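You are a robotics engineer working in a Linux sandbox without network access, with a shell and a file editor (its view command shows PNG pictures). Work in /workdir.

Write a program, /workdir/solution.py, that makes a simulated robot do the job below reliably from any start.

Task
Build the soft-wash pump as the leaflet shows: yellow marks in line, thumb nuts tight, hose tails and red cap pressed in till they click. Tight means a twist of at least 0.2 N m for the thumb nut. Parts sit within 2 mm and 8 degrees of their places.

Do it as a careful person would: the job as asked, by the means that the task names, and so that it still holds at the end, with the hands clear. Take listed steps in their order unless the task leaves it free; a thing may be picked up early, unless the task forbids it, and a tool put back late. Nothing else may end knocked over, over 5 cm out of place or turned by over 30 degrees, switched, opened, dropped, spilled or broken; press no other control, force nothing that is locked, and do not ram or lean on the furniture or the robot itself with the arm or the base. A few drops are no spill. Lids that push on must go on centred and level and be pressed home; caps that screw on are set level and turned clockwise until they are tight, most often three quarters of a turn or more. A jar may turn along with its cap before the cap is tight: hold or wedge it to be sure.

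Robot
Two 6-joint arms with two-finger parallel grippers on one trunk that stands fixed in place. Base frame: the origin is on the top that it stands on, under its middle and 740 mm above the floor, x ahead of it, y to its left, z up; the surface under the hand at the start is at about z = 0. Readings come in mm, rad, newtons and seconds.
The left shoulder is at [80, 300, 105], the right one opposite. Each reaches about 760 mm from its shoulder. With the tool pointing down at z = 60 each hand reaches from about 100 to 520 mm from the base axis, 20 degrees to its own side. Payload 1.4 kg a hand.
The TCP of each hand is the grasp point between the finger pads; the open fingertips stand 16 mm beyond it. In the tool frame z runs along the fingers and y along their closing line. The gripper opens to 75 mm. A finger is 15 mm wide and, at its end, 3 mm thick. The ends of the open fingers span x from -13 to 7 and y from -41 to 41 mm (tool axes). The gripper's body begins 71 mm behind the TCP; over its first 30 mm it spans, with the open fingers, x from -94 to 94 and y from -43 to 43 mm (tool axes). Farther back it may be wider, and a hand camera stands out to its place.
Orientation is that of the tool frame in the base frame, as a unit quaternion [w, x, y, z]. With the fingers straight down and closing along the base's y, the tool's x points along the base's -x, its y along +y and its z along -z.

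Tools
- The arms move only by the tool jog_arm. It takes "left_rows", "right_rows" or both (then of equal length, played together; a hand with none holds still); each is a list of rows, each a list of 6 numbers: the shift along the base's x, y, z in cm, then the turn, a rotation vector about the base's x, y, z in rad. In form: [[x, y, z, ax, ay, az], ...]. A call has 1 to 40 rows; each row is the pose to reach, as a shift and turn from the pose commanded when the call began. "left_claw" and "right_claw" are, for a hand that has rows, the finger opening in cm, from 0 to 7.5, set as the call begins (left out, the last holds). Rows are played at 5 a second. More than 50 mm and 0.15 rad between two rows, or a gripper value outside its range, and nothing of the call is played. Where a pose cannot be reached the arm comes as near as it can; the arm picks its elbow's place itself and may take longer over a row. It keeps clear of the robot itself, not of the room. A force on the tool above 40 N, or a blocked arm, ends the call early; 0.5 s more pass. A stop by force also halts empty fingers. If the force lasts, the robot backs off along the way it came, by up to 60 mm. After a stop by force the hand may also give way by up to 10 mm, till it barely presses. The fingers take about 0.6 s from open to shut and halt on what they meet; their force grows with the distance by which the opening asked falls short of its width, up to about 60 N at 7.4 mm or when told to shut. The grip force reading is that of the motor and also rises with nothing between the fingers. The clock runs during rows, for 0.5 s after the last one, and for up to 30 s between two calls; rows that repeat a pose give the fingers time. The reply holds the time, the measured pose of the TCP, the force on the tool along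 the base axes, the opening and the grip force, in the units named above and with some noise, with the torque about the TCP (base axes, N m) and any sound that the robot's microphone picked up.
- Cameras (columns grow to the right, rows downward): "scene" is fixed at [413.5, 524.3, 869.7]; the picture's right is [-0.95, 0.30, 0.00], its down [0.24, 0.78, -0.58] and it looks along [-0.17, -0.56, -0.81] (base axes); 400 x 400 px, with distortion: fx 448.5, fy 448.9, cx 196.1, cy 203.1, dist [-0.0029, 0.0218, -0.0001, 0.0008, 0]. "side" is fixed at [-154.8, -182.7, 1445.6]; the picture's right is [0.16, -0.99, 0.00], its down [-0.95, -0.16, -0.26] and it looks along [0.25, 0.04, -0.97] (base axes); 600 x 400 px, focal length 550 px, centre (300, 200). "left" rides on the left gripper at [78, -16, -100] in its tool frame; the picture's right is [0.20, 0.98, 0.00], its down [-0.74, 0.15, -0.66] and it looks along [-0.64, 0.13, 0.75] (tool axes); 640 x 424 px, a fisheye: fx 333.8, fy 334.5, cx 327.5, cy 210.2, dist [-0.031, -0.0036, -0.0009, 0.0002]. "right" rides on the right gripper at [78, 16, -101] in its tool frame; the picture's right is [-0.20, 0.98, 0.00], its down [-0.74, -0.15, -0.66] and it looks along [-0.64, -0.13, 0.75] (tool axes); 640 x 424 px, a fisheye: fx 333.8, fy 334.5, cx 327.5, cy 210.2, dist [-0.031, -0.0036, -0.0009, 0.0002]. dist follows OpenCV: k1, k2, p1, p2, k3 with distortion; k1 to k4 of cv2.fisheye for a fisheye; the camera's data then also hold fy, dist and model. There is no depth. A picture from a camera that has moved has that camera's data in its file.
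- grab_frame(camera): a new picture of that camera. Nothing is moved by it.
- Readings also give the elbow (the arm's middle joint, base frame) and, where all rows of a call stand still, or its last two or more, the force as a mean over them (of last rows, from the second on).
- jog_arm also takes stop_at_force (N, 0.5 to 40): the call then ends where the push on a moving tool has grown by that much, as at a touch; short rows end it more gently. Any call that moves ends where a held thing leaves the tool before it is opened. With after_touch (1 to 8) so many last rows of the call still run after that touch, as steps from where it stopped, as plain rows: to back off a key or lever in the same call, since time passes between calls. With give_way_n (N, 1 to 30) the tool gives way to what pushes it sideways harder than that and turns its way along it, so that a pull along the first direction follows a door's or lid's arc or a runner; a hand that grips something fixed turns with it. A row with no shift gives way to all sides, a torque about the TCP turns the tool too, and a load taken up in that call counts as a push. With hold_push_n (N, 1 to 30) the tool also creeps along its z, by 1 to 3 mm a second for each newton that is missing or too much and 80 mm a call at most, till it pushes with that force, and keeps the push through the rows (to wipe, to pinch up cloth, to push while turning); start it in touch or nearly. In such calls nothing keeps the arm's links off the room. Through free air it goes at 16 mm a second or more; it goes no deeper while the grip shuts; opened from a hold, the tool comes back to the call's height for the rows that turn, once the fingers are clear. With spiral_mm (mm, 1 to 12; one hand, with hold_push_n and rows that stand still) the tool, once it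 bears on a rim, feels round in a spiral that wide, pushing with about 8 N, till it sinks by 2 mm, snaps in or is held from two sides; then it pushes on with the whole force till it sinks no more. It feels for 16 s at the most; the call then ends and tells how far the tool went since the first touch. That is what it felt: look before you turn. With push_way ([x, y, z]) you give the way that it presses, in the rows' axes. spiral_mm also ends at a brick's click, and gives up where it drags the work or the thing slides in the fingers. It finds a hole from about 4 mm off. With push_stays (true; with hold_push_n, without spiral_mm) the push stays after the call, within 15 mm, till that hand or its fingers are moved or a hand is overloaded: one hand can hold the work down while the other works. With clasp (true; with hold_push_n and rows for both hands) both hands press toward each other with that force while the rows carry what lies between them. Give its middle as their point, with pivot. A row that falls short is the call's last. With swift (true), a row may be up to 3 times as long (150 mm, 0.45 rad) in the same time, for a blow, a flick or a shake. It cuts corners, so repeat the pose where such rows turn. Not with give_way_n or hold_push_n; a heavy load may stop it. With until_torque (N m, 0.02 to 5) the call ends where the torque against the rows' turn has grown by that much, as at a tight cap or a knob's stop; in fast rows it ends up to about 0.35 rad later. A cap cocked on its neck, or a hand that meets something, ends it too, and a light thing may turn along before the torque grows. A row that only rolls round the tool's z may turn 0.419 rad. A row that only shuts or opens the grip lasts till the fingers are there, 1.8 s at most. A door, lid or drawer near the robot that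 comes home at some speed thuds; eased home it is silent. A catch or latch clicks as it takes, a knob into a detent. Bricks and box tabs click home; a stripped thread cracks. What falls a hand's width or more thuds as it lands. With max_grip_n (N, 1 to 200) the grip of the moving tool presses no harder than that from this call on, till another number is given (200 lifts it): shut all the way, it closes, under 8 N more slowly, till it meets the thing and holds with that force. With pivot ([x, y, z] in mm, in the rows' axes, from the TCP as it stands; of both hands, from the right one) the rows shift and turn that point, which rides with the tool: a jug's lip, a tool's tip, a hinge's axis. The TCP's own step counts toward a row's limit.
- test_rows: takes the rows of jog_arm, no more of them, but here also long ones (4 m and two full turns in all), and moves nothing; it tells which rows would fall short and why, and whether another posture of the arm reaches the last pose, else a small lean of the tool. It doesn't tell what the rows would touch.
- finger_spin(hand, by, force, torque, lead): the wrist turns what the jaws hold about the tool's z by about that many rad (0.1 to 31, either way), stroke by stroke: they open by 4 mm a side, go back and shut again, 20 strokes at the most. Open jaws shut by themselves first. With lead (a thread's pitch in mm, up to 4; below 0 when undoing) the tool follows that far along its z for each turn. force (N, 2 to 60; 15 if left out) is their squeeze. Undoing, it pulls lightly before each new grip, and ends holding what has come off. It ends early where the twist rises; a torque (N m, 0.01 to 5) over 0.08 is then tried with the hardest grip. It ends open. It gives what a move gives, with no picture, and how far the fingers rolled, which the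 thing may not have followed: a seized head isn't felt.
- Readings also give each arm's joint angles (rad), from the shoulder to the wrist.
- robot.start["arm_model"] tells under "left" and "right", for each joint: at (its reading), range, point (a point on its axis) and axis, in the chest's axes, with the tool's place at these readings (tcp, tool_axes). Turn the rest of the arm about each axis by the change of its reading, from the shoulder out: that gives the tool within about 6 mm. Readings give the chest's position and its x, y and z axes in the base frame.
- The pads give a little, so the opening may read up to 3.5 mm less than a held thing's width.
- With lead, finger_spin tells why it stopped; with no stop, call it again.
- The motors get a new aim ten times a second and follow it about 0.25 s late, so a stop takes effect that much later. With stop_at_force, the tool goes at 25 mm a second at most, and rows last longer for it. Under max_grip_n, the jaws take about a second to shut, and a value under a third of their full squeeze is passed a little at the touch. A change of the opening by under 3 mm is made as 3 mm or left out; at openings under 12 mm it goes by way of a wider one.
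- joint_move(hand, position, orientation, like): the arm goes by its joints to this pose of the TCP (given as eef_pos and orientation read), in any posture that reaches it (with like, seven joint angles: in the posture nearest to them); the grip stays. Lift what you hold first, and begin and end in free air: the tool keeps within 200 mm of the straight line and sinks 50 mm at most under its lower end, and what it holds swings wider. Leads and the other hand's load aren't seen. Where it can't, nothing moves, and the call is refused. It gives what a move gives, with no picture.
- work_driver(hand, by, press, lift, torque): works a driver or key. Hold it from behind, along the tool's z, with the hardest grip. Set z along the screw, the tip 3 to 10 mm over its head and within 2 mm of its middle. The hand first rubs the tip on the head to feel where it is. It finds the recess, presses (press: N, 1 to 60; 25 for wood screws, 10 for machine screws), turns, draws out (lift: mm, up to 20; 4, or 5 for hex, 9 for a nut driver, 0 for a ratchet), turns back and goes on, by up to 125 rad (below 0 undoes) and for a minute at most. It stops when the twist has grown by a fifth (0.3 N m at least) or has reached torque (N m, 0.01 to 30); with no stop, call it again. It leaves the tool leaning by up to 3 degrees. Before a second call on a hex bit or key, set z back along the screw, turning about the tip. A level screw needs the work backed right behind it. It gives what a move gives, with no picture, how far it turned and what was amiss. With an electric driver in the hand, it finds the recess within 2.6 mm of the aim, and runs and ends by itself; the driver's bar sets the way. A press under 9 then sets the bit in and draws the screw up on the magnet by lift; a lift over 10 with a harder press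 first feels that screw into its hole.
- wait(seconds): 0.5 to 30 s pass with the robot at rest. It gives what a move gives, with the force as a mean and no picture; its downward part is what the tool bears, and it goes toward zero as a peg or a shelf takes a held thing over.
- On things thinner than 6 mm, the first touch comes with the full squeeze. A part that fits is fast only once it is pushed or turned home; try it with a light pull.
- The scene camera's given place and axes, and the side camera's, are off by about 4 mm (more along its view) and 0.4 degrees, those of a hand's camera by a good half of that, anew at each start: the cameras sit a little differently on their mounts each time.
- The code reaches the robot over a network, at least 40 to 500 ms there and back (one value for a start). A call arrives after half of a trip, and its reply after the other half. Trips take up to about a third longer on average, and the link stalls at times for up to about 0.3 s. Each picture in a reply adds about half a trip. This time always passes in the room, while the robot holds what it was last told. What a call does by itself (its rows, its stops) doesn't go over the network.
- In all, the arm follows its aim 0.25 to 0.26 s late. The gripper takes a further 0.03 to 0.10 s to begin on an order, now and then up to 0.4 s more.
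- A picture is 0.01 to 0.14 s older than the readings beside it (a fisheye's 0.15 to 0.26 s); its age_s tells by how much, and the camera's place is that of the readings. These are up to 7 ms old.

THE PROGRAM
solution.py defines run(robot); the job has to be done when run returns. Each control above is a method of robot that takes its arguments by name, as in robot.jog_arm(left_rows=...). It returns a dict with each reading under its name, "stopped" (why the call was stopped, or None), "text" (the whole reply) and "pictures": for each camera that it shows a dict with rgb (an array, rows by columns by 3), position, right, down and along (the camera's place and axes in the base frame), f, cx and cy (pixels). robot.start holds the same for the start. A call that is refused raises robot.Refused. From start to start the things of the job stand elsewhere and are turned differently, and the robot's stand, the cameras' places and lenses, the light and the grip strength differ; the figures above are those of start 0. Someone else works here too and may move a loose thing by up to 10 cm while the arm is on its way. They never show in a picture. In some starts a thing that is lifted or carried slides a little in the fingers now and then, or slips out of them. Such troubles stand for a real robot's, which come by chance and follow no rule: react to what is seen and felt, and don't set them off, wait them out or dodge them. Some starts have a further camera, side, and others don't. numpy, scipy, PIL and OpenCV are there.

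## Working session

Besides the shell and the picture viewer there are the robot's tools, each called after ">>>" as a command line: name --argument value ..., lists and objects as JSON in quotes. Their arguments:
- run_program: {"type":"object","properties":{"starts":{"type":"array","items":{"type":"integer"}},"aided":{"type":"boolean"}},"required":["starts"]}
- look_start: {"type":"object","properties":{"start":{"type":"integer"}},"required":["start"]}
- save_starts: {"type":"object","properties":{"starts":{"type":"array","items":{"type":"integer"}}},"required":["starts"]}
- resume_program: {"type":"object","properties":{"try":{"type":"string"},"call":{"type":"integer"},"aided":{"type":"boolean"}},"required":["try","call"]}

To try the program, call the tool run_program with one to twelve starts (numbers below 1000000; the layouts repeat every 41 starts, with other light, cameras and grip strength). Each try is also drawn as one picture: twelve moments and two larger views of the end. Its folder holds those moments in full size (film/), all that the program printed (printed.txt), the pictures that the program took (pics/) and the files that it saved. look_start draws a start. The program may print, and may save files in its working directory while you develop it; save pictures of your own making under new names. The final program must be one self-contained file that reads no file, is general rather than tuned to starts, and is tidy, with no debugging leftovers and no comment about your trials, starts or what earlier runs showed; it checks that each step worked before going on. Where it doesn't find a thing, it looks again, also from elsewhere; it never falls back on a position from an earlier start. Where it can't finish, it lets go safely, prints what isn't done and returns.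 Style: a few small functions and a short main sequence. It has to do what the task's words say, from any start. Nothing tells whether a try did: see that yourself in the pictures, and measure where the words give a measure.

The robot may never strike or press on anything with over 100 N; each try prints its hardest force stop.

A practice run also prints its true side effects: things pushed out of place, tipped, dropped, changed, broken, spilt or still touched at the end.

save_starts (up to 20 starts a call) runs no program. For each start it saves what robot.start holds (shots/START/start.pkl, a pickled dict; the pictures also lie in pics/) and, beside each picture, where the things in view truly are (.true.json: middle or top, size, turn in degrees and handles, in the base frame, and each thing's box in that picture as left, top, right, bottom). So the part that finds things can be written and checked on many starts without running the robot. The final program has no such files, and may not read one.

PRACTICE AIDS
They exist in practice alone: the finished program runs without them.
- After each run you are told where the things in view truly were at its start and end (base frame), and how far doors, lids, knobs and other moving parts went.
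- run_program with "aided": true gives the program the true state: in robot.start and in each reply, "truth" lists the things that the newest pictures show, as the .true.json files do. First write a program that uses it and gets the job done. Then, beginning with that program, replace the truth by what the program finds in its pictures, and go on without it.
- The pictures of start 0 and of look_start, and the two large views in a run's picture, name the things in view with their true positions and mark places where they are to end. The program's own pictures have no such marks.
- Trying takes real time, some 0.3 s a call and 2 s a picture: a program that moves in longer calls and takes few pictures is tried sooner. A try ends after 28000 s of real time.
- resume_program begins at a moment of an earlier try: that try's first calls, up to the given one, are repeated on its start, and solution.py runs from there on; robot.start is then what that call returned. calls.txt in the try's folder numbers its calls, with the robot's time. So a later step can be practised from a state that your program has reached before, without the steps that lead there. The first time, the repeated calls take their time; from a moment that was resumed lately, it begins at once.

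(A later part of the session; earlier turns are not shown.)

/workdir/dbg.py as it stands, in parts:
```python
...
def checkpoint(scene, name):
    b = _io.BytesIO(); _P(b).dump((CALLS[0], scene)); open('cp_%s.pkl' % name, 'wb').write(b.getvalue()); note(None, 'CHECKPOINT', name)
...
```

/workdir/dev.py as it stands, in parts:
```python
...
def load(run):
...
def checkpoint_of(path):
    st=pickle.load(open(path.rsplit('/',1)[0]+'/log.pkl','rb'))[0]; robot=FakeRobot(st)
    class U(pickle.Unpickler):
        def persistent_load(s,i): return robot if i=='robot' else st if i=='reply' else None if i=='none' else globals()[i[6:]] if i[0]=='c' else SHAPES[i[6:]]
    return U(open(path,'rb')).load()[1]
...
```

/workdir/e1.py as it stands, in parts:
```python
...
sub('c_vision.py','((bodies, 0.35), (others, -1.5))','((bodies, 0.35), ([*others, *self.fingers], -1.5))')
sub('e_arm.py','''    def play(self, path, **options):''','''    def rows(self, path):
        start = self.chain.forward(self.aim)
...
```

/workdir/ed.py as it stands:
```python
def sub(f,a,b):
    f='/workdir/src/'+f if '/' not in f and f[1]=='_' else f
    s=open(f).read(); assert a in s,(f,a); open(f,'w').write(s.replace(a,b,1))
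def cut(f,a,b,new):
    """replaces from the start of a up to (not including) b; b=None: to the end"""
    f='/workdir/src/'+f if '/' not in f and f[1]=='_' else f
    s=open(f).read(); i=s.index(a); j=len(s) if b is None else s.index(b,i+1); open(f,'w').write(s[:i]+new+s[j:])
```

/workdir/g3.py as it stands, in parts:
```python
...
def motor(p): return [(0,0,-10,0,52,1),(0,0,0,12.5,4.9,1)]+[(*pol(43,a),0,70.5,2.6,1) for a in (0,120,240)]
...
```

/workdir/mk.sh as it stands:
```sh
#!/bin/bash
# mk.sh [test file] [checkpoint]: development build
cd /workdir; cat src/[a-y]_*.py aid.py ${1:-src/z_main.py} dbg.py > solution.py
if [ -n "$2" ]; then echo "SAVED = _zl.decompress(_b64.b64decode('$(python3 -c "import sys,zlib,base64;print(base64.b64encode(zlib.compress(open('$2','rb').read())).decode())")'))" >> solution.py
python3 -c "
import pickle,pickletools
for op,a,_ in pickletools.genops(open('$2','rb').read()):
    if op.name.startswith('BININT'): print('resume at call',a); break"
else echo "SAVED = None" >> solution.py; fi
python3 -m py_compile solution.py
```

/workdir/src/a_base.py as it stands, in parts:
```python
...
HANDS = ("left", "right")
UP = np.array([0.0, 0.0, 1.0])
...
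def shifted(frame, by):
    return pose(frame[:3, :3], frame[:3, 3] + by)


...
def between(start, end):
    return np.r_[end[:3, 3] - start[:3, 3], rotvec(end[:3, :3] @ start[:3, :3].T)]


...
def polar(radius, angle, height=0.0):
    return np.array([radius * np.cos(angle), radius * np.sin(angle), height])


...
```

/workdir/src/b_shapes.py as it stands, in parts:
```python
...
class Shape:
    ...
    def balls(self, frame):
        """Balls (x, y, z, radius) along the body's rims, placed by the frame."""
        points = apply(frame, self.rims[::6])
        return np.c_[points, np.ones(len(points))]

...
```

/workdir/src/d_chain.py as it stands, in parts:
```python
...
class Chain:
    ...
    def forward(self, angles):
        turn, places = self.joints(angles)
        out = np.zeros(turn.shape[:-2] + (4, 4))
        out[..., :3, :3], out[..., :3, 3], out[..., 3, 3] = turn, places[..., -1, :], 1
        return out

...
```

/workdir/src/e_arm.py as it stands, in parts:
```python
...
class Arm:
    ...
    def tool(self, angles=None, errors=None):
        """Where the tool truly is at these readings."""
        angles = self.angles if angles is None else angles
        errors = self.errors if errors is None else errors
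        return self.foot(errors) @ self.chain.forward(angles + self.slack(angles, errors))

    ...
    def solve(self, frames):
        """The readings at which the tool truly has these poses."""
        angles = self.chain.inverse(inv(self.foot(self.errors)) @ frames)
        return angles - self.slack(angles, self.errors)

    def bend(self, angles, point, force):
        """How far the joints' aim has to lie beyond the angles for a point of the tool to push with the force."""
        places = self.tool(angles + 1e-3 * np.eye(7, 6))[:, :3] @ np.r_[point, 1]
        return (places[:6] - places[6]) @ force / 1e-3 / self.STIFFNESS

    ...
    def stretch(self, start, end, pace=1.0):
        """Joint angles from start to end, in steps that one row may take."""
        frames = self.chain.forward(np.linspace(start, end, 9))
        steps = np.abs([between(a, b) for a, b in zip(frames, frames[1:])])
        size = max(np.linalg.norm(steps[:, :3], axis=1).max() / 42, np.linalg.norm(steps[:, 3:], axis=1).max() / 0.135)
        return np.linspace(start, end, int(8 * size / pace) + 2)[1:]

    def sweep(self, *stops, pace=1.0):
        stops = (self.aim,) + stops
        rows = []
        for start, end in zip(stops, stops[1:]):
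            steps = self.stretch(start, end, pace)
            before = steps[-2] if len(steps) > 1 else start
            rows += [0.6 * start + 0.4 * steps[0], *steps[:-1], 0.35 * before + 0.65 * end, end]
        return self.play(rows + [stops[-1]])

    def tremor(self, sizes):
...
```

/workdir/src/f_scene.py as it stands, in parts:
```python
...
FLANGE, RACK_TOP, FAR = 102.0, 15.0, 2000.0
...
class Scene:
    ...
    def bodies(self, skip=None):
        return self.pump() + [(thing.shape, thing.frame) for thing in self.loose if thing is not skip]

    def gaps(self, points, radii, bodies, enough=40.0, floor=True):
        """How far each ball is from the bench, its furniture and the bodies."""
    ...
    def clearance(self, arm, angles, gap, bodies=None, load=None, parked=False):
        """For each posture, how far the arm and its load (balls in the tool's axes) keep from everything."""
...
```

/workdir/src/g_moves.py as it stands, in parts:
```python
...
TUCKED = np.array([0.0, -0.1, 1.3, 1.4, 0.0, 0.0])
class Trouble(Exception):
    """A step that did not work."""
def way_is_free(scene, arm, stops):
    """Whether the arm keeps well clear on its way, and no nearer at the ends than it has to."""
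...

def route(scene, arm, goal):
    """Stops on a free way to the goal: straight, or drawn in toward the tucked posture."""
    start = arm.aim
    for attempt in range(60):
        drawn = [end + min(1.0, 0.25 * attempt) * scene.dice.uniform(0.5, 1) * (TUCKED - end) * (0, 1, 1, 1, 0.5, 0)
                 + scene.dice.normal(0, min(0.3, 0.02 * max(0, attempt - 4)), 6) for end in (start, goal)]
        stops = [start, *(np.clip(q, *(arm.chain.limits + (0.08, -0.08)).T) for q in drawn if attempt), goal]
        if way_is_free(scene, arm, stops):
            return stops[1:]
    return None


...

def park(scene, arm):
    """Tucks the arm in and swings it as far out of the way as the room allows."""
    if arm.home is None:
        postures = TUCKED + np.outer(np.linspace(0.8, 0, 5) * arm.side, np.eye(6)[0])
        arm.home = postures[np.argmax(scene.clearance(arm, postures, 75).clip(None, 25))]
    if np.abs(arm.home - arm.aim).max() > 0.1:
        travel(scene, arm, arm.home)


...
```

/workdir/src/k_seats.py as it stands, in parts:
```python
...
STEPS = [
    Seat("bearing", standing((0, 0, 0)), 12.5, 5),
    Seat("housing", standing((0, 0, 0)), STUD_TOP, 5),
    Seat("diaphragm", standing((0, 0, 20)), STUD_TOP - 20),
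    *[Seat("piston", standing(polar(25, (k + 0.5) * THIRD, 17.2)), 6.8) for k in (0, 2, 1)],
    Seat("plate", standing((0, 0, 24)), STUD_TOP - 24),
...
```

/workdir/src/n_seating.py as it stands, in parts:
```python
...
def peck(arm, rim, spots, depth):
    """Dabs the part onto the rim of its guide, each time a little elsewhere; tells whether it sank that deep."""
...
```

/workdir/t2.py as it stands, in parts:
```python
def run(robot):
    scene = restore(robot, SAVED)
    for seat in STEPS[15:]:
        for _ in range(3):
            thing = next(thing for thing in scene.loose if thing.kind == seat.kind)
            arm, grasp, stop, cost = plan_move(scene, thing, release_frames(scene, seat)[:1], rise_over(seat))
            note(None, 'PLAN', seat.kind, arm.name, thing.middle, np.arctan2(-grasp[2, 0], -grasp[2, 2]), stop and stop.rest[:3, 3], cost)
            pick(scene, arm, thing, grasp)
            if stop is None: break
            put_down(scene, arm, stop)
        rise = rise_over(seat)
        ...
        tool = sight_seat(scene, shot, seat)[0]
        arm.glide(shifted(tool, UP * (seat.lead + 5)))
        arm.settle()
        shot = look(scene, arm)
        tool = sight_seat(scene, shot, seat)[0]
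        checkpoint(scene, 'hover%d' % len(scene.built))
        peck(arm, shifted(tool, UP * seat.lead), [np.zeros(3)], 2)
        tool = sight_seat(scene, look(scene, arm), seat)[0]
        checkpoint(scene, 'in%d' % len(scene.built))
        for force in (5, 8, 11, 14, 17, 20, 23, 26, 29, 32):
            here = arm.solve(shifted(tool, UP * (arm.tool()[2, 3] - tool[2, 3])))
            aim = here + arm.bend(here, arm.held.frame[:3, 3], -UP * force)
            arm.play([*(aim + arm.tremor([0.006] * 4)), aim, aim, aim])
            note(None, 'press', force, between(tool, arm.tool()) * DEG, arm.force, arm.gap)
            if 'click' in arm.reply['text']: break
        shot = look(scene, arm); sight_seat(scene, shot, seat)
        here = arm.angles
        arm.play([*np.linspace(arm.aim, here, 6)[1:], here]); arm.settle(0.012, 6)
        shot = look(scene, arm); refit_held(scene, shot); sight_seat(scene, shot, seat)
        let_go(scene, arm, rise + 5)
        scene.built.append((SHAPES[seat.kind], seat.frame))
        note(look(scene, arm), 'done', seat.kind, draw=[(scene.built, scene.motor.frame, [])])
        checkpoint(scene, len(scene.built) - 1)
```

```bash
cd /workdir && cut -c1-170 runs/026_start4/notes.txt | grep -v '^ ' | head -70; python3 show.py 026 0-14 -s 0.6 -n 4 2>&1 | tail -1
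```

```text
c688 PLAN cap left [224. 221.  12.] 0.50 None 1.23
c692 #0 locate cap [ 4.7 -1.3  0.2 -0.1 -0.7 -0.2] sh 0.66/93
c695 #1 locate cap [ 1.2  0.2 -0.3  0.6 -0.9  1.4] sh 0.55/187
c696 grasp miss [ 0.1 -1.  -0.7  0.  -0.3  0.3]
c697 #2 locate cap [ 1.1  0.2 -0.5  0.5 -1.   1.7] sh 0.54/282
c698 gap 30.60 31.60 52.40
c700 #3 held [-0.6 -0.3 -0.5 -0.  -0.2  0. ] sh 0.48/58 sh 0.48/58
c700 best tool 0.18
c703 #4 held [-0.1 -0.  -0.   0.  -0.2 -0. ] sh 0.52/58 sh 0.56/57
c703 #4 pump [-1.2  1.1  0.2  0.1  0.9 -0.9] sh 0.61/643
c703 #4 OFFSET cap [-0.3 -0.   7.2] [  0.1  -0.9 -19.2] [-1.   0.3 -1.7]
c706 #5 pump [-0.5  1.1 -0.  -0.   0.8 -0.9] sh 0.57/668
c706 #5 OFFSET cap [-1.1  0.6  4. ] [  0.2   0.4 -19. ] [-0.6 -0.3 -1.1]
c706 CHECKPOINT hover16
c707 peck [ 0.8 -0.6 -5.3] [0. 0. 0.] [ 0.4 -0.2  0.3]
c708 #6 pump [-0.4  0.9  0.6 -0.1  0.4 -0.9] sh 0.55/685
c708 #6 OFFSET cap [ 1.2 -0.6 -6. ] [ -0.    0.  -19.1] [ 0.4 -0.2  0.3]
c708 CHECKPOINT in16
c709 press 5 [ 1.   0.  -0.4  0.2  0.2  0. ] [ 1.6 -1.   4.6] 30.30
c710 press 8 [ 0.7 -0.6 -1.   0.2  0.2 -0.2] [ 2.  -2.   8.9] 30.30
c711 press 11 [ 0.6 -0.6 -1.8  0.  -0.2 -0.2] [ 2.   0.3 11.5] 30.30
c712 press 14 [ 0.4 -0.6 -2.1  0.  -0.2 -0.2] [-1.  -0.2 13. ] 30.30
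c713 press 17 [ 0.2 -0.2 -2.2  0.1 -0.1 -0.2] [ 0.2  0.2 16.9] 30.30
c714   ! heard: snap
c714 press 20 [-0.   0.2 -4.7  0.3  0.2 -0.2] [-1.6 -0.6 17.3] 30.60
c715 press 23 [-0.9  0.2 -7.6  0.4  0.3 -0.2] [-3.2  1.  18.9] 30.30
c716 press 26 [-1.3  1.  -8.8  0.4  0.3 -0.2] [-2.   0.2 24.7] 30.30
c717 press 29 [-1.4  1.3 -9.   0.6  0.4 -0.1] [-0.8 -0.2 29.2] 30.30
c718 press 32 [-1.6  1.2 -9.4  0.6  0.5 -0.1] [-0.4 -0.4 33. ] 30.30
c719 #7 pump [-5.6  4.5 -4.3  0.6  0.7  0.4] sh 0.54/715
c719 #7 OFFSET cap [  3.   -1.1 -12.4] [ -0.2   0.2 -20.5] [-0.4 -0.4 33. ]
c722 #8 held [ 0.2  0.   0.   0.2 -0.8 -0.1] sh 0.59/32 sh 0.43/30
c722 #8 pump [-0.   1.1  0.6  0.1  0.1 -1.1] sh 0.58/710
c722 #8 OFFSET cap [ 1.3 -0.6 -9.7] [ -0.6  -1.6 -19.3] [-1.1  1.3  0.8]
c725 #9 done cap
c725 CHECKPOINT 16
c726 PLAN tail right [465.  116.    8.6] -1.12 None 5.78
c727   ! heard: thud
c731 #10 locate tail [ 2.3 -5.4  1.4 -0.2  0.2 -1. ] sh 0.56/133
c734 #11 locate tail [ 0.  -0.1 -0.9 -0.5  0.4 -0.8] sh 0.53/255
c735 grasp miss [-1.5 -1.1 -7.1 -0.7  0.8 -0.2]
c737 grasp miss [ 0.3 -0.8 -1.1 -0.   0.1 -0.1]
c738 #12 locate tail [ 0.3  1.5 -1.   0.6 -0.5  1.3] sh 0.43/385
c739 gap 15.30 16.50 52.90
c741 #13 held [-0.2  0.2 -0.2 -0.1  0.  -0.2] sh 0.34/85 sh 0.40/83
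c741 best tool 2.49
c744 #14 held [-0.6 -0.1 -0.4 -0.1  0.7 -0.2] sh 0.39/77 sh 0.53/78
c744 #14 pump [-3.7 -2.9  3.8 -0.1  1.5 -0.2] sh 0.34/747
c744 #14 OFFSET tail [ 3.3  2.7 -2.1] [ -0.6  -1.7 120.2] [2.2 1.4 0.6]
c747 #15 pump [-6.5 -2.7  0.7 -0.6  2.   0.3] sh 0.34/714
c747 #15 OFFSET tail [-0.4 -2.8 13.6] [ -0.2  -1.1 119.7] [-5.4 -2.  -1.3]
c747 CHECKPOINT hover17
c748 peck [  1.8  -0.  -15.2] [0. 0. 0.] [7.5 2.5 0.6]
c749 #16 pump [ 5.8  3.6  0.3  0.2 -1.  -0.4] sh 0.29/839
c749 #16 OFFSET tail [ -7.   -5.6 -15.2] [  3.    3.5 120.2] [7.5 2.5 0.6]
c749 CHECKPOINT in17
c750 press 5 [  2.9  -0.5 -36.7  -4.9   0.5  -0.9] [1.5 0.1 2. ] 15.30
c750 Traceback (most recent call last):
Refused: row 1 steps farther than a row can; nothing moved
```

View /workdir/v/a.png

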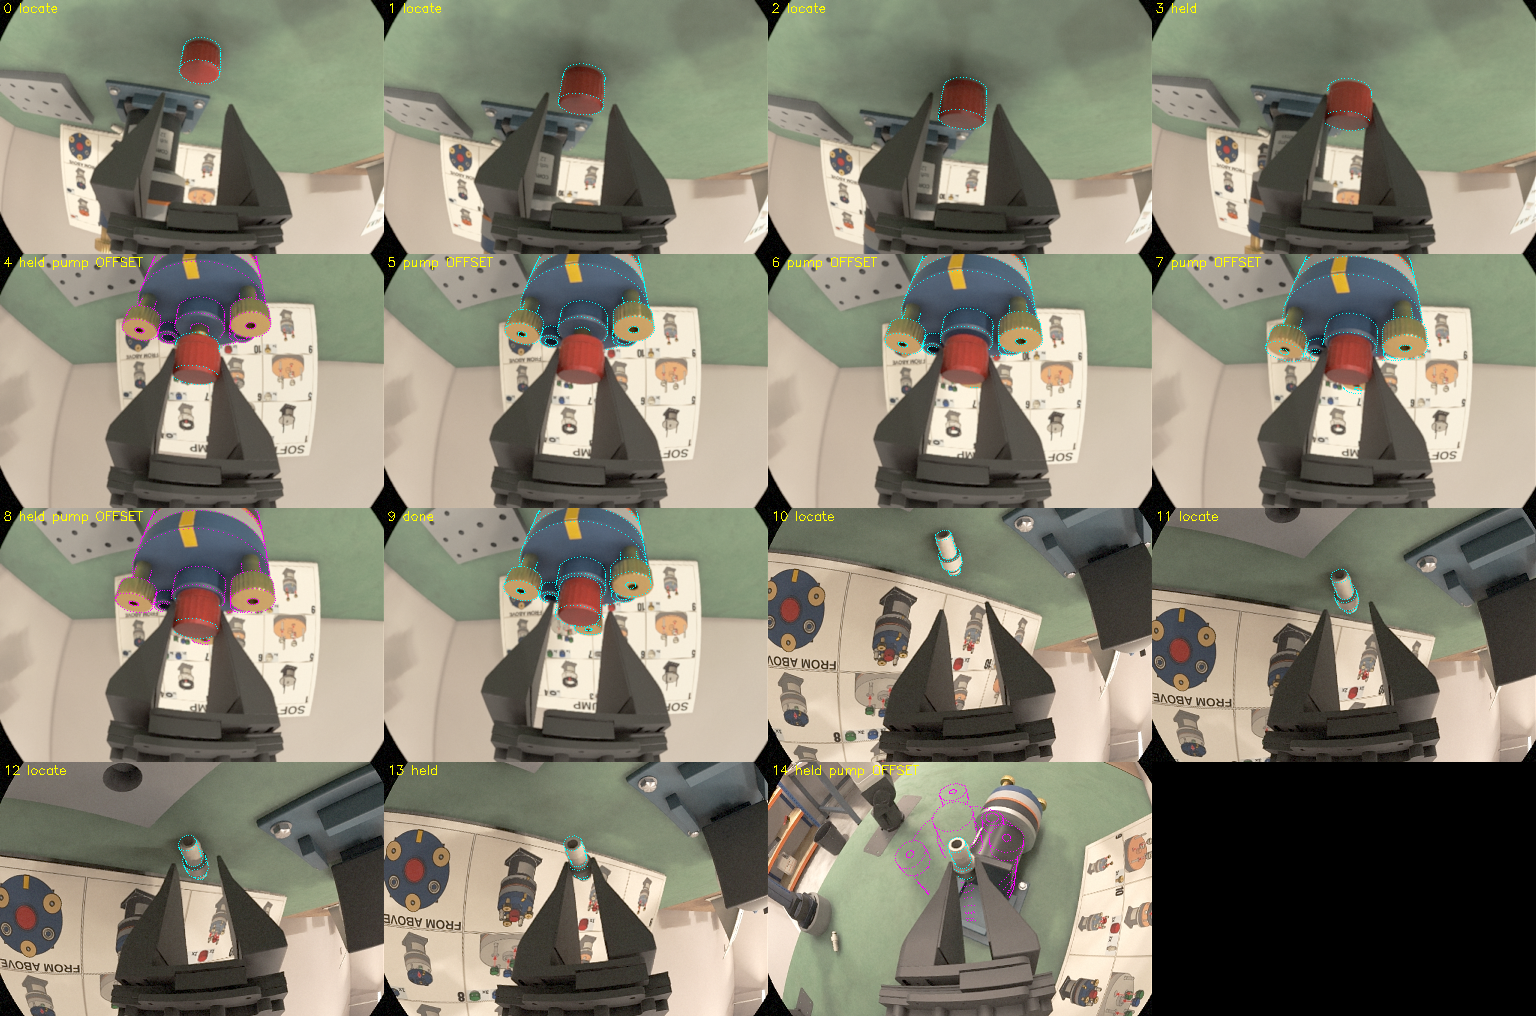

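```bash
cd /workdir && cat > q12.py <<'E'
from dev import *
sc=checkpoint_of('runs/026_start4/cp_16.pkl'); M=pickle.load(open('runs/026_start4/log.pkl','rb'))[2]
for m in M:
    if m['c'] in (724,725,727):
        arm=sc.arms[HANDS.index(m['h'])]; P=np.vstack([m['aim0'],m['path']])
        print(m['c'],m['h'],m['gap'],m['force'])
        for q in P[:12]:
            pts,r=arm.balls(q[None],m['gap']); g=sc.gaps(pts,r,sc.bodies())[0]; k=g.argmin()
            print('  ',arm.tool(q)[:3,3]-sc.motor.frame[:3,3],q,'clear %.1f ball %d r %.0f'%(g[k],k,r[k]))
E
python3 q12.py
```

```text
724 left 38.4 [-1.6  0.3 -1.8]
   [ -2.68   2.67 103.51] [-0.35 -0.04  1.59  1.15  0.01 -0.01] clear 2.1 ball 73 r 2
   [ -1.99   3.58 108.35] [-0.34 -0.03  1.56  1.18  0.02 -0.  ] clear 1.0 ball 73 r 2
   [ -3.32   1.71 114.57] [-0.36 -0.04  1.55  1.19  0.   -0.02] clear 3.1 ball 73 r 2
   [ -1.99   3.58 118.82] [-0.34 -0.02  1.5   1.22  0.02 -0.  ] clear 1.0 ball 73 r 2
   [ -3.32   1.71 125.1 ] [-0.36 -0.03  1.49  1.23  0.   -0.02] clear 5.8 ball 73 r 2
   [ -2.65   2.65 124.58] [-0.35 -0.02  1.48  1.24  0.01 -0.01] clear 4.8 ball 73 r 2
727 left 38.4 [-0.8 -3.  -5.8]
   [ -2.65   2.65 124.58] [-0.35 -0.02  1.48  1.24  0.01 -0.01] clear 4.8 ball 73 r 2
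   [  2.05  18.65 127.65] [-0.3  -0.02  1.47  1.24  0.01 -0.01] clear 6.8 ball 73 r 2
   [  7.47  42.99 132.21] [-0.22 -0.03  1.46  1.26  0.01 -0.01] clear 13.1 ball 73 r 2
   [ 12.08  84.03 139.7 ] [-0.1  -0.04  1.44  1.27  0.01 -0.01] clear 40.0 ball 0 r 2
   [ 11.16 125.   147.05] [ 0.03 -0.05  1.42  1.29  0.01 -0.01] clear 40.0 ball 0 r 2
   [  4.82 165.14 154.24] [ 0.16 -0.06  1.4   1.31  0.01 -0.01] clear 40.0 ball 0 r 2
   [ -6.72 203.72 161.28] [ 0.29 -0.06  1.38  1.33  0.01 -0.  ] clear 40.0 ball 0 r 2
   [-23.17 240.04 168.16] [ 0.42 -0.07  1.36  1.35  0.   -0.  ] clear 40.0 ball 0 r 2
   [-44.12 273.48 174.9 ] [ 0.54 -0.08  1.34  1.36  0.   -0.  ] clear 40.0 ball 0 r 2
   [-69.08 303.46 181.5 ] [ 0.67 -0.09  1.32  1.38  0.   -0.  ] clear 40.0 ball 0 r 2
   [-87.2  320.87 185.71] [ 0.76 -0.1   1.31  1.39  0.   -0.  ] clear 40.0 ball 0 r 2
   [-97.5  329.51 187.95] [ 0.8 -0.1  1.3  1.4  0.   0. ] clear 40.0 ball 0 r 2
```

```bash
cd /workdir && python3 - <<'E'
from ed import *
cut('g_moves.py','def route(scene','def park(','''def lifted(scene, arm, angles):
    """The posture raised straight up till the arm is well clear, as far as its joints allow."""
    frames = np.array([shifted(arm.tool(angles), UP * height) for height in range(12, 90, 12)])
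    postures = np.vstack([angles, arm.within_limits(arm.solve(frames))])
    clear = scene.clearance(arm, postures, arm.gap, load=arm.load())
    clear[np.logical_or.accumulate(clear < clear[0] - 3)] = -FAR
    return postures[np.argmax(clear.clip(None, 28))]


def route(scene, arm, start, goal):
    """Stops on a free way to the goal: straight, or drawn in toward the tucked posture."""
    for attempt in range(60):
        drawn = [end + min(1.0, 0.25 * attempt) * scene.dice.uniform(0.5, 1) * (TUCKED - end) * (0, 1, 1, 1, 0.5, 0)
                 + scene.dice.normal(0, min(0.3, 0.02 * max(0, attempt - 4)), 6) for end in (start, goal)]
        stops = [start, *(arm.within_limits(q) for q in drawn if attempt), goal]
        if way_is_free(scene, arm, stops):
            return stops
    return None


def travel(scene, arm, goal):
    """Lifts the hand clear, takes it over the goal and lowers it there."""
    for _ in range(3):
        stops = route(scene, arm, lifted(scene, arm, arm.aim), lifted(scene, arm, goal))
        if stops is not None and arm.sweep(*stops, goal):
            return
    raise Trouble(f"the {arm.name} arm found no free way")


''')
sub('e_arm.py','''    def bend(self''','''    def within_limits(self, angles):
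        return np.clip(angles, *(self.chain.limits + (0.05, -0.05)).T)

    def bend(self''')
sub('e_arm.py','''        for start, end in zip(stops, stops[1:]):
            steps = self.stretch(start, end, pace)
            before = steps[-2] if len(steps) > 1 else start
            rows += [0.6 * start + 0.4 * steps[0], *steps[:-1], 0.35 * before + 0.65 * end, end]
''','''        for start, end in zip(stops, stops[1:]):
            if np.abs(end - start).max() > 1e-6:
                steps = self.stretch(start, end, pace)
                before = steps[-2] if len(steps) > 1 else start
                rows += [0.6 * start + 0.4 * steps[0], *steps[:-1], 0.35 * before + 0.65 * end, end]
''')
sub('t2.py','for seat in STEPS[15:]:','for seat in STEPS[len(scene.built) - 1:]:')
sub('t2.py',"if 'click' in arm.reply['text']: break","if 'snap' in arm.reply['text'] or arm.tool()[2, 3] < tool[2, 3] - 12: break")
sub('t2.py',"""        checkpoint(scene, 'in%d' % len(scene.built))
""","""        checkpoint(scene, 'in%d' % len(scene.built))
        if arm.tool()[2, 3] - tool[2, 3] > seat.lead - 1.5:
            for k in range(1, 9):
                if peck(arm, shifted(tool, UP * seat.lead), [polar(0.7 * np.sqrt(k), 2.4 * k)], 2): break
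            else: return
""")
E
./mk.sh t2.py runs/026_start4/cp_16.pkl; tail -n +921 runs/026_start4/calls.txt | head -6
```

```text
resume at call 725
921 2109.0 s jog_arm
922 2110.6 s jog_arm
923 2110.6 s grab_frame
924 2113.4 s test_rows
925 2116.5 s jog_arm
926 2117.7 s jog_arm
```

>>> resume_program --try "026_start4" --call 923 --aided true

```text
start 4: the program ran to its end; ended at 2178 s after 36 calls; force stops 0; side effects: sw tail is still touched; picture: runs/027_start4/film.png
truly, at the start (base frame, mm): cam bearing middle [243.0, 98.0, 6.0], turned -16.0 degrees; drive housing middle [197.0, 423.0, 10.0], turned 74.0 degrees; diaphragm plate middle [375.0, 534.0, 8.0], turned 111.0 degrees; diaphragm piston middle [472.0, 50.0, 8.0], turned -144.0 degrees; inlet valve middle [306.0, 92.0, 8.0], turned 155.0 degrees; diaphragm piston middle [143.0, 223.0, 8.0], turned 22.0 degrees; inlet valve middle [228.0, -142.0, 8.0], turned 132.0 degrees; diaphragm piston middle [252.0, 272.0, 8.0], turned 180.0 degrees; inlet valve middle [183.0, 83.0, 8.0], turned 35.0 degrees; valve plate middle [360.0, 381.0, 15.0], turned -103.0 degrees; outlet valve middle [343.0, -183.0, 8.0], turned -44.0 degrees; pump cover middle [601.0, 462.0, 22.0], turned 92.0 degrees; thumb nut middle [497.0, -125.0, 13.0], turned -162.0 degrees; thumb nut middle [166.0, 173.0, 13.0], turned 41.0 degrees; thumb nut middle [102.0, 115.0, 13.0], turned -70.0 degrees; hose tail middle [465.0, 116.0, 8.0], turned -128.0 degrees
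truly, at the end (base frame, mm): drive housing middle [355.0, 185.0, 112.0], turned -91.0 degrees; diaphragm plate middle [355.0, 185.0, 130.0], turned 29.0 degrees; valve plate middle [355.0, 185.0, 141.0], turned -91.0 degrees; pump cover middle [355.0, 186.0, 168.0], turned -91.0 degrees; thumb nut middle [398.0, 184.0, 180.0], turned -142.0 degrees; thumb nut middle [334.0, 223.0, 180.0], turned 100.0 degrees; thumb nut middle [333.0, 148.0, 180.0], turned 165.0 degrees; hose tail middle [373.0, 153.0, 188.0], turned -71.0 degrees; hose tail middle [102.0, -15.0, 8.0], turned -141.0 degrees; pressure cap middle [355.0, 186.0, 194.0], turned -80.0 degrees; pump motor middle [355.0, 185.0, 90.0], turned -91.0 degrees; pump leaflet middle [608.0, 157.0, 133.0], turned -88.0 degrees
^^^^^^^^^^^^^^^^^^^^^^^^^^^^^^^^^^^^
  File "solution.py", line 1699, in _p
    r = _play(self, path, **o)
  File "solution.py", line 567, in play
    self.take(self.robot.jog_arm(**self.rows(part), **options))
              ~~~~~~~~~~~~~~~~~~^^^^^^^^^^^^^^^^^^^^^^^^^^^^^^
  File "solution.py", line 1688, in call
    rep = fn(**o); CALLS[0] += 1
           ~~~~~~~~~~~~^^
Refused: row 1 steps farther than a row can; nothing moved
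```

```bash
cd /workdir && cut -c1-170 runs/027_start4/notes.txt | grep -v '^   *[Fr~^]' | head -70; python3 show.py 027 3-7 -c 220 -s 2 -n 3 2>&1 | tail -1
```

```text
c726 PLAN tail right [465.  116.    8.6] -1.12 None 5.78
c731 #0 locate tail [ 3.3 -5.2  1.  -0.4  0.3 -2. ] sh 0.53/131
c734 #1 locate tail [-3.8 -3.2  1.8 -0.2  0.2  0.4] sh 0.53/258
c735 grasp miss [ 0.9  0.8  6.8  0.5 -0.4 -0.1]
c737 grasp miss [ 0.4 -0.5  3.7  0.2 -0.1 -0. ]
c739 grasp miss [-0.7 -1.4  0.  -0.1  0.2 -0.2]
c741 #2 locate tail [-0.9 -0.6  0.1 -0.8  0.7  0.3] sh 0.57/380
c742 gap 15.30 16.50 53.00
c744 #3 held [-0.5  0.6 -0.3  0.   1.   0. ] sh 0.46/83 sh 0.57/79
c744 best tool 5.29
c745   ! right hand out of reach, approached as far as the arm can: row 25 (row 25: joint 4 at its end (1 is at the shoulder); short by 7.0 mm and 0.07 rad)
c748 #4 held [-0.1 -0.  -0.1 -0.1  0.  -0.2] sh 0.64/81 sh 0.65/81
c748 #4 pump [ 0.  -0.   0.5  0.1 -0.1 -1.2] sh 0.70/726
c748 #4 OFFSET tail [1.6 1.1 7.6] [  1.5   0.4 120.8] [2.8 1.3 2.1]
c751 #5 pump [-0.2 -0.4  0.3  0.  -0.  -1.1] sh 0.70/726
c751 #5 OFFSET tail [-0.5 -1.5  7.8] [  0.1  -0.1 120.7] [-4.6 -1.8 -1.4]
c751 CHECKPOINT hover17
c752 peck [-0.2 -0.4 -5.2] [0. 0. 0.] [8.1 2.8 2.3]
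c753 #6 pump [-1.6  0.6  0.6  0.   0.  -1. ] sh 0.69/753
c753 #6 OFFSET tail [ 1.  -1.2 -5.4] [  0.3  -0.8 120.9] [8.1 2.8 2.3]
c753 CHECKPOINT in17
c754 press 5 [ 1.3 -1.2  1.6  0.1  0.5  0.1] [3.3 0.2 6.1] 15.30
c755 press 8 [ 1.  -1.4  0.   0.5  0.8 -0.1] [-3.4 -2.7  4.8] 15.30
c756 press 11 [ 1.2 -1.1 -0.8  0.6  0.9  0.1] [ 3.4  0.  11.4] 15.30
c757 press 14 [ 0.9 -1.2 -1.8  0.6  1.5  0.1] [ 2.3  0.3 12.7] 15.30
c758 press 17 [ 0.6 -1.6 -3.5  0.9  0.9 -0.1] [-1.3 -1.3 16. ] 15.30
c759 press 20 [ 0.7 -1.1 -4.6  0.7  0.9  0. ] [ 1.5 -1.5 19.8] 15.30
c760   ! stops so far: 1
c760   ! stopped in row 7 (right hand): the arm was blocked; the commanded pose is now the measured one
c760 press 23 [ 1.1 -2.6  5.5  3.1  1.9  0.4] [-1.9 -0.3  0.8] 15.30
c760 Traceback (most recent call last):
    _run(_Proxy(robot))
    arm.play([*(aim + arm.tremor([0.006] * 4)), aim, aim, aim])
    self.take(self.robot.jog_arm(**self.rows(part), **options))
Refused: row 1 steps farther than a row can; nothing moved

IndexError: list index out of range
```

View /workdir/v/a.png

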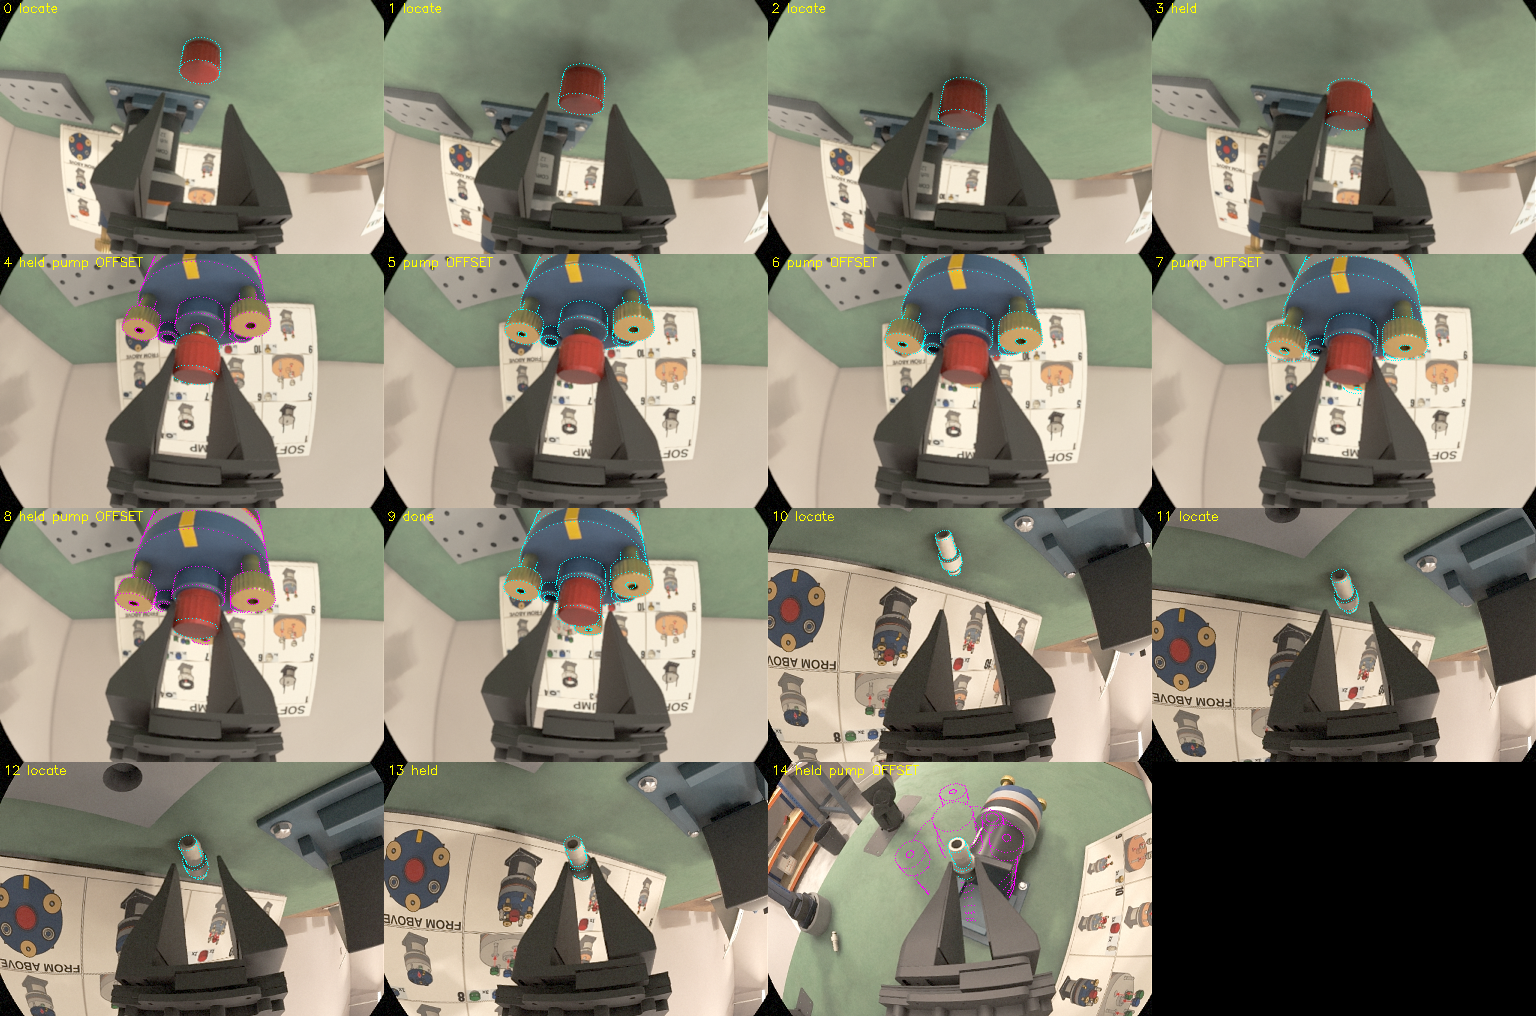

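```bash
cd /workdir && python3 show.py 027 2-6 -c 200 -s 2.5 -n 3 -p; python3 - <<'E'
from dev import *
M=pickle.load(open('runs/027_start4/log.pkl','rb'))[2]
sc=checkpoint_of('runs/027_start4/cp_in17.pkl'); print(sc.arms[1].chain.limits.T)
for m in M:
    if m['c'] in (745,): print(m['path'][18:32], m['q'])
    if m['c'] in range(754,761): print(m['c'], m['path'][-1]-m['q'], m['q'], between(sc.arms[1].chain.forward(m['q']),sc.arms[1].chain.forward(m['path'][-1])), m['moment'])
E
grep -n "hose tail" -A12 shots/0/pics/000_scene.true.json | head -30
```

```text
[[-2.58 -1.54  0.03 -1.54 -1.54 -2.06]
 [ 3.02  2.06  3.05  1.54  1.54  2.06]]
[[ 0.72  0.68  0.61  1.32 -0.52  0.91]
 [ 0.71  0.69  0.58  1.34 -0.57  1.02]
 [ 0.7   0.71  0.56  1.36 -0.63  1.13]
 [ 0.69  0.72  0.53  1.38 -0.68  1.25]
 [ 0.68  0.74  0.5   1.39 -0.73  1.36]
 [ 0.67  0.75  0.47  1.41 -0.79  1.47]
 [ 0.66  0.77  0.45  1.43 -0.84  1.58]
 [ 0.65  0.78  0.42  1.45 -0.89  1.69]
 [ 0.65  0.79  0.4   1.46 -0.93  1.77]
 [ 0.65  0.8   0.39  1.46 -0.94  1.81]
 [ 0.65  0.86  0.33  1.47 -0.97  1.81]
 [ 0.65  0.95  0.24  1.48 -1.01  1.81]
 [ 0.65  1.05  0.14  1.48 -1.06  1.81]
 [ 0.65  1.1   0.08  1.49 -1.08  1.81]] [ 0.68  0.83  0.27  1.52 -0.78  1.53]
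754 [0.   0.02 0.02 0.01 0.08 0.01] [ 0.65  0.94  0.71  1.26 -1.09  1.81] [  1.72  -0.39 -29.88  -0.1    0.    -0.02] [0.02, 0.06, 0.01]
755 [0.01 0.05 0.02 0.03 0.13 0.  ] [ 0.64  0.93  0.74  1.23 -1.1   1.82] [  2.96  -2.28 -50.97  -0.16   0.    -0.02] [0.22, 0.09, 0.0]
756 [0.01 0.06 0.04 0.03 0.17 0.  ] [ 0.64  0.93  0.73  1.23 -1.1   1.82] [  3.14  -5.49 -71.16  -0.22   0.01  -0.03] [0.04, 0.05, 0.0]
757 [0.01 0.08 0.05 0.04 0.22 0.  ] [ 0.64  0.94  0.74  1.23 -1.1   1.82] [  3.3   -9.05 -90.19  -0.28   0.    -0.03] [0.19, 0.14, 0.0]
758 [ 0.01  0.12  0.02  0.09  0.26 -0.  ] [ 0.64  0.91  0.79  1.19 -1.1   1.83] [   2.87  -13.22 -108.44   -0.34    0.02   -0.03] [0.15, 0.02, 0.04]
759 [0.01 0.12 0.06 0.07 0.3  0.  ] [ 0.65  0.93  0.77  1.2  -1.1   1.82] [   1.37  -19.04 -127.72   -0.4     0.02   -0.03] [0.07, 0.06, -0.01]
760 [0.01 0.14 0.08 0.08 0.39 0.01] [ 0.64  0.92  0.76  1.2  -1.15  1.82] [  -0.87  -23.45 -157.04   -0.5     0.01   -0.03] [0.08, -0.08, -0.03]
1:{"time_s": 0.0, "things": [{"name": "cam bearing", "centre": [169.0, -188.0, 6.0], "size": [32.0, 32.0, 12.0], "yaw": 81.0, "tilt": 0, "foot_top_z": [0.0, 12.0], "box": [197, 153, 209, 165]}, {"name": "drive housing", "centre": [132.0, -71.0, 10.0], "size": [102.0, 104.0, 20.0], "yaw": -18.0, "tilt": 0, "foot_top_z": [0.0, 20.0], "box": [211, 170, 255, 210]}, {"name": "diaphragm plate", "centre": [184.0, 131.0, 8.0], "size": [102.0, 104.0, 16.0], "yaw": -32.0, "tilt": 0, "foot_top_z": [0.0, 16.0], "box": [236, 283, 262, 292]}, {"name": "diaphragm piston", "centre": [439.0, -160.0, 8.0], "size": [18.0, 18.0, 16.0], "yaw": -177.0, "tilt": 0, "foot_top_z": [0.0, 16.0], "box": [96, 187, 104, 196]}, {"name": "inlet valve", "centre": [90.0, -172.0, 8.0], "size": [16.0, 16.0, 16.0], "yaw": -23.0, "tilt": 0, "foot_top_z":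 [0.0, 16.0], "box": [231, 152, 237, 159]}, {"name": "diaphragm piston", "centre": [249.0, -56.0, 8.0], "size": [18.0, 18.0, 16.0], "yaw": -21.0, "tilt": 0, "foot_top_z": [0.0, 16.0], "box": [184, 201, 192, 211]}, {"name": "inlet valve", "centre": [205.0, -330.0, 8.0], "size": [16.0, 16.0, 16.0], "yaw": 149.0, "tilt": 0, "foot_top_z": [0.0, 16.0], "box": [171, 119, 177, 127]}, {"name": "diaphragm piston", "centre": [297.0, -492.0, 8.0], "size": [18.0, 18.0, 16.0], "yaw": 52.0, "tilt": 0, "foot_top_z": [0.0, 16.0], "box": [124, 88, 131, 94]}, {"name": "inlet valve", "centre": [218.0, -169.0, 8.0], "size": [16.0, 16.0, 16.0], "yaw": 17.0, "tilt": 0, "foot_top_z": [0.0, 16.0], "box": [184, 164, 190, 172]}, {"name": "valve plate", "centre": [419.0, 39.0, 15.0], "size": [102.0, 104.0, 30.0], "yaw": -80.0, "tilt": 0, "foot_top_z": [0.0, 30.0], "box": [101, 237, 150, 275]}, {"name": "outlet valve", "centre": [290.0, 22.0, 8.0], "size": [16.0, 16.0, 16.0], "yaw": 2.0, "tilt": 0, "foot_top_z": [0.0, 16.0], "box": [177, 234, 185, 243]}, {"name": "pump cover", "centre": [357.0, 222.0, 22.0], "size": [102.0, 104.0, 44.0], "yaw": 23.0, "tilt": 0, "foot_top_z": [0.0, 44.0], "box": [162, 313, 203, 359]}, {"name": "thumb nut", "centre": [385.0, -214.0, 13.0], "size": [26.0, 26.0, 32.0], "yaw": -133.0, "tilt": 90, "foot_top_z": [0.0, 26.0]}, {"name": "thumb nut", "centre": [114.0, -223.0, 13.0], "size": [26.0, 26.0, 32.0], "yaw": 93.0, "tilt": 90, "foot_top_z": [0.0, 26.0], "box": [213, 135, 223, 149]}, {"name": "thumb nut", "centre": [303.0, -468.0, 13.0], "size": [26.0, 26.0, 32.0], "yaw": -104.0, "tilt": 90, "foot_top_z": [-5.0, 31.0], "box": [121, 92, 134, 101]}, {"name": "hose tail", "centre": [530.0, -379.0, 8.0], "size": [17.0, 17.0, 42.0], "yaw": 0.0, "tilt": 98, "foot_top_z": [-3.0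, 20.0], "box": [45, 132, 59, 140]}]}
```

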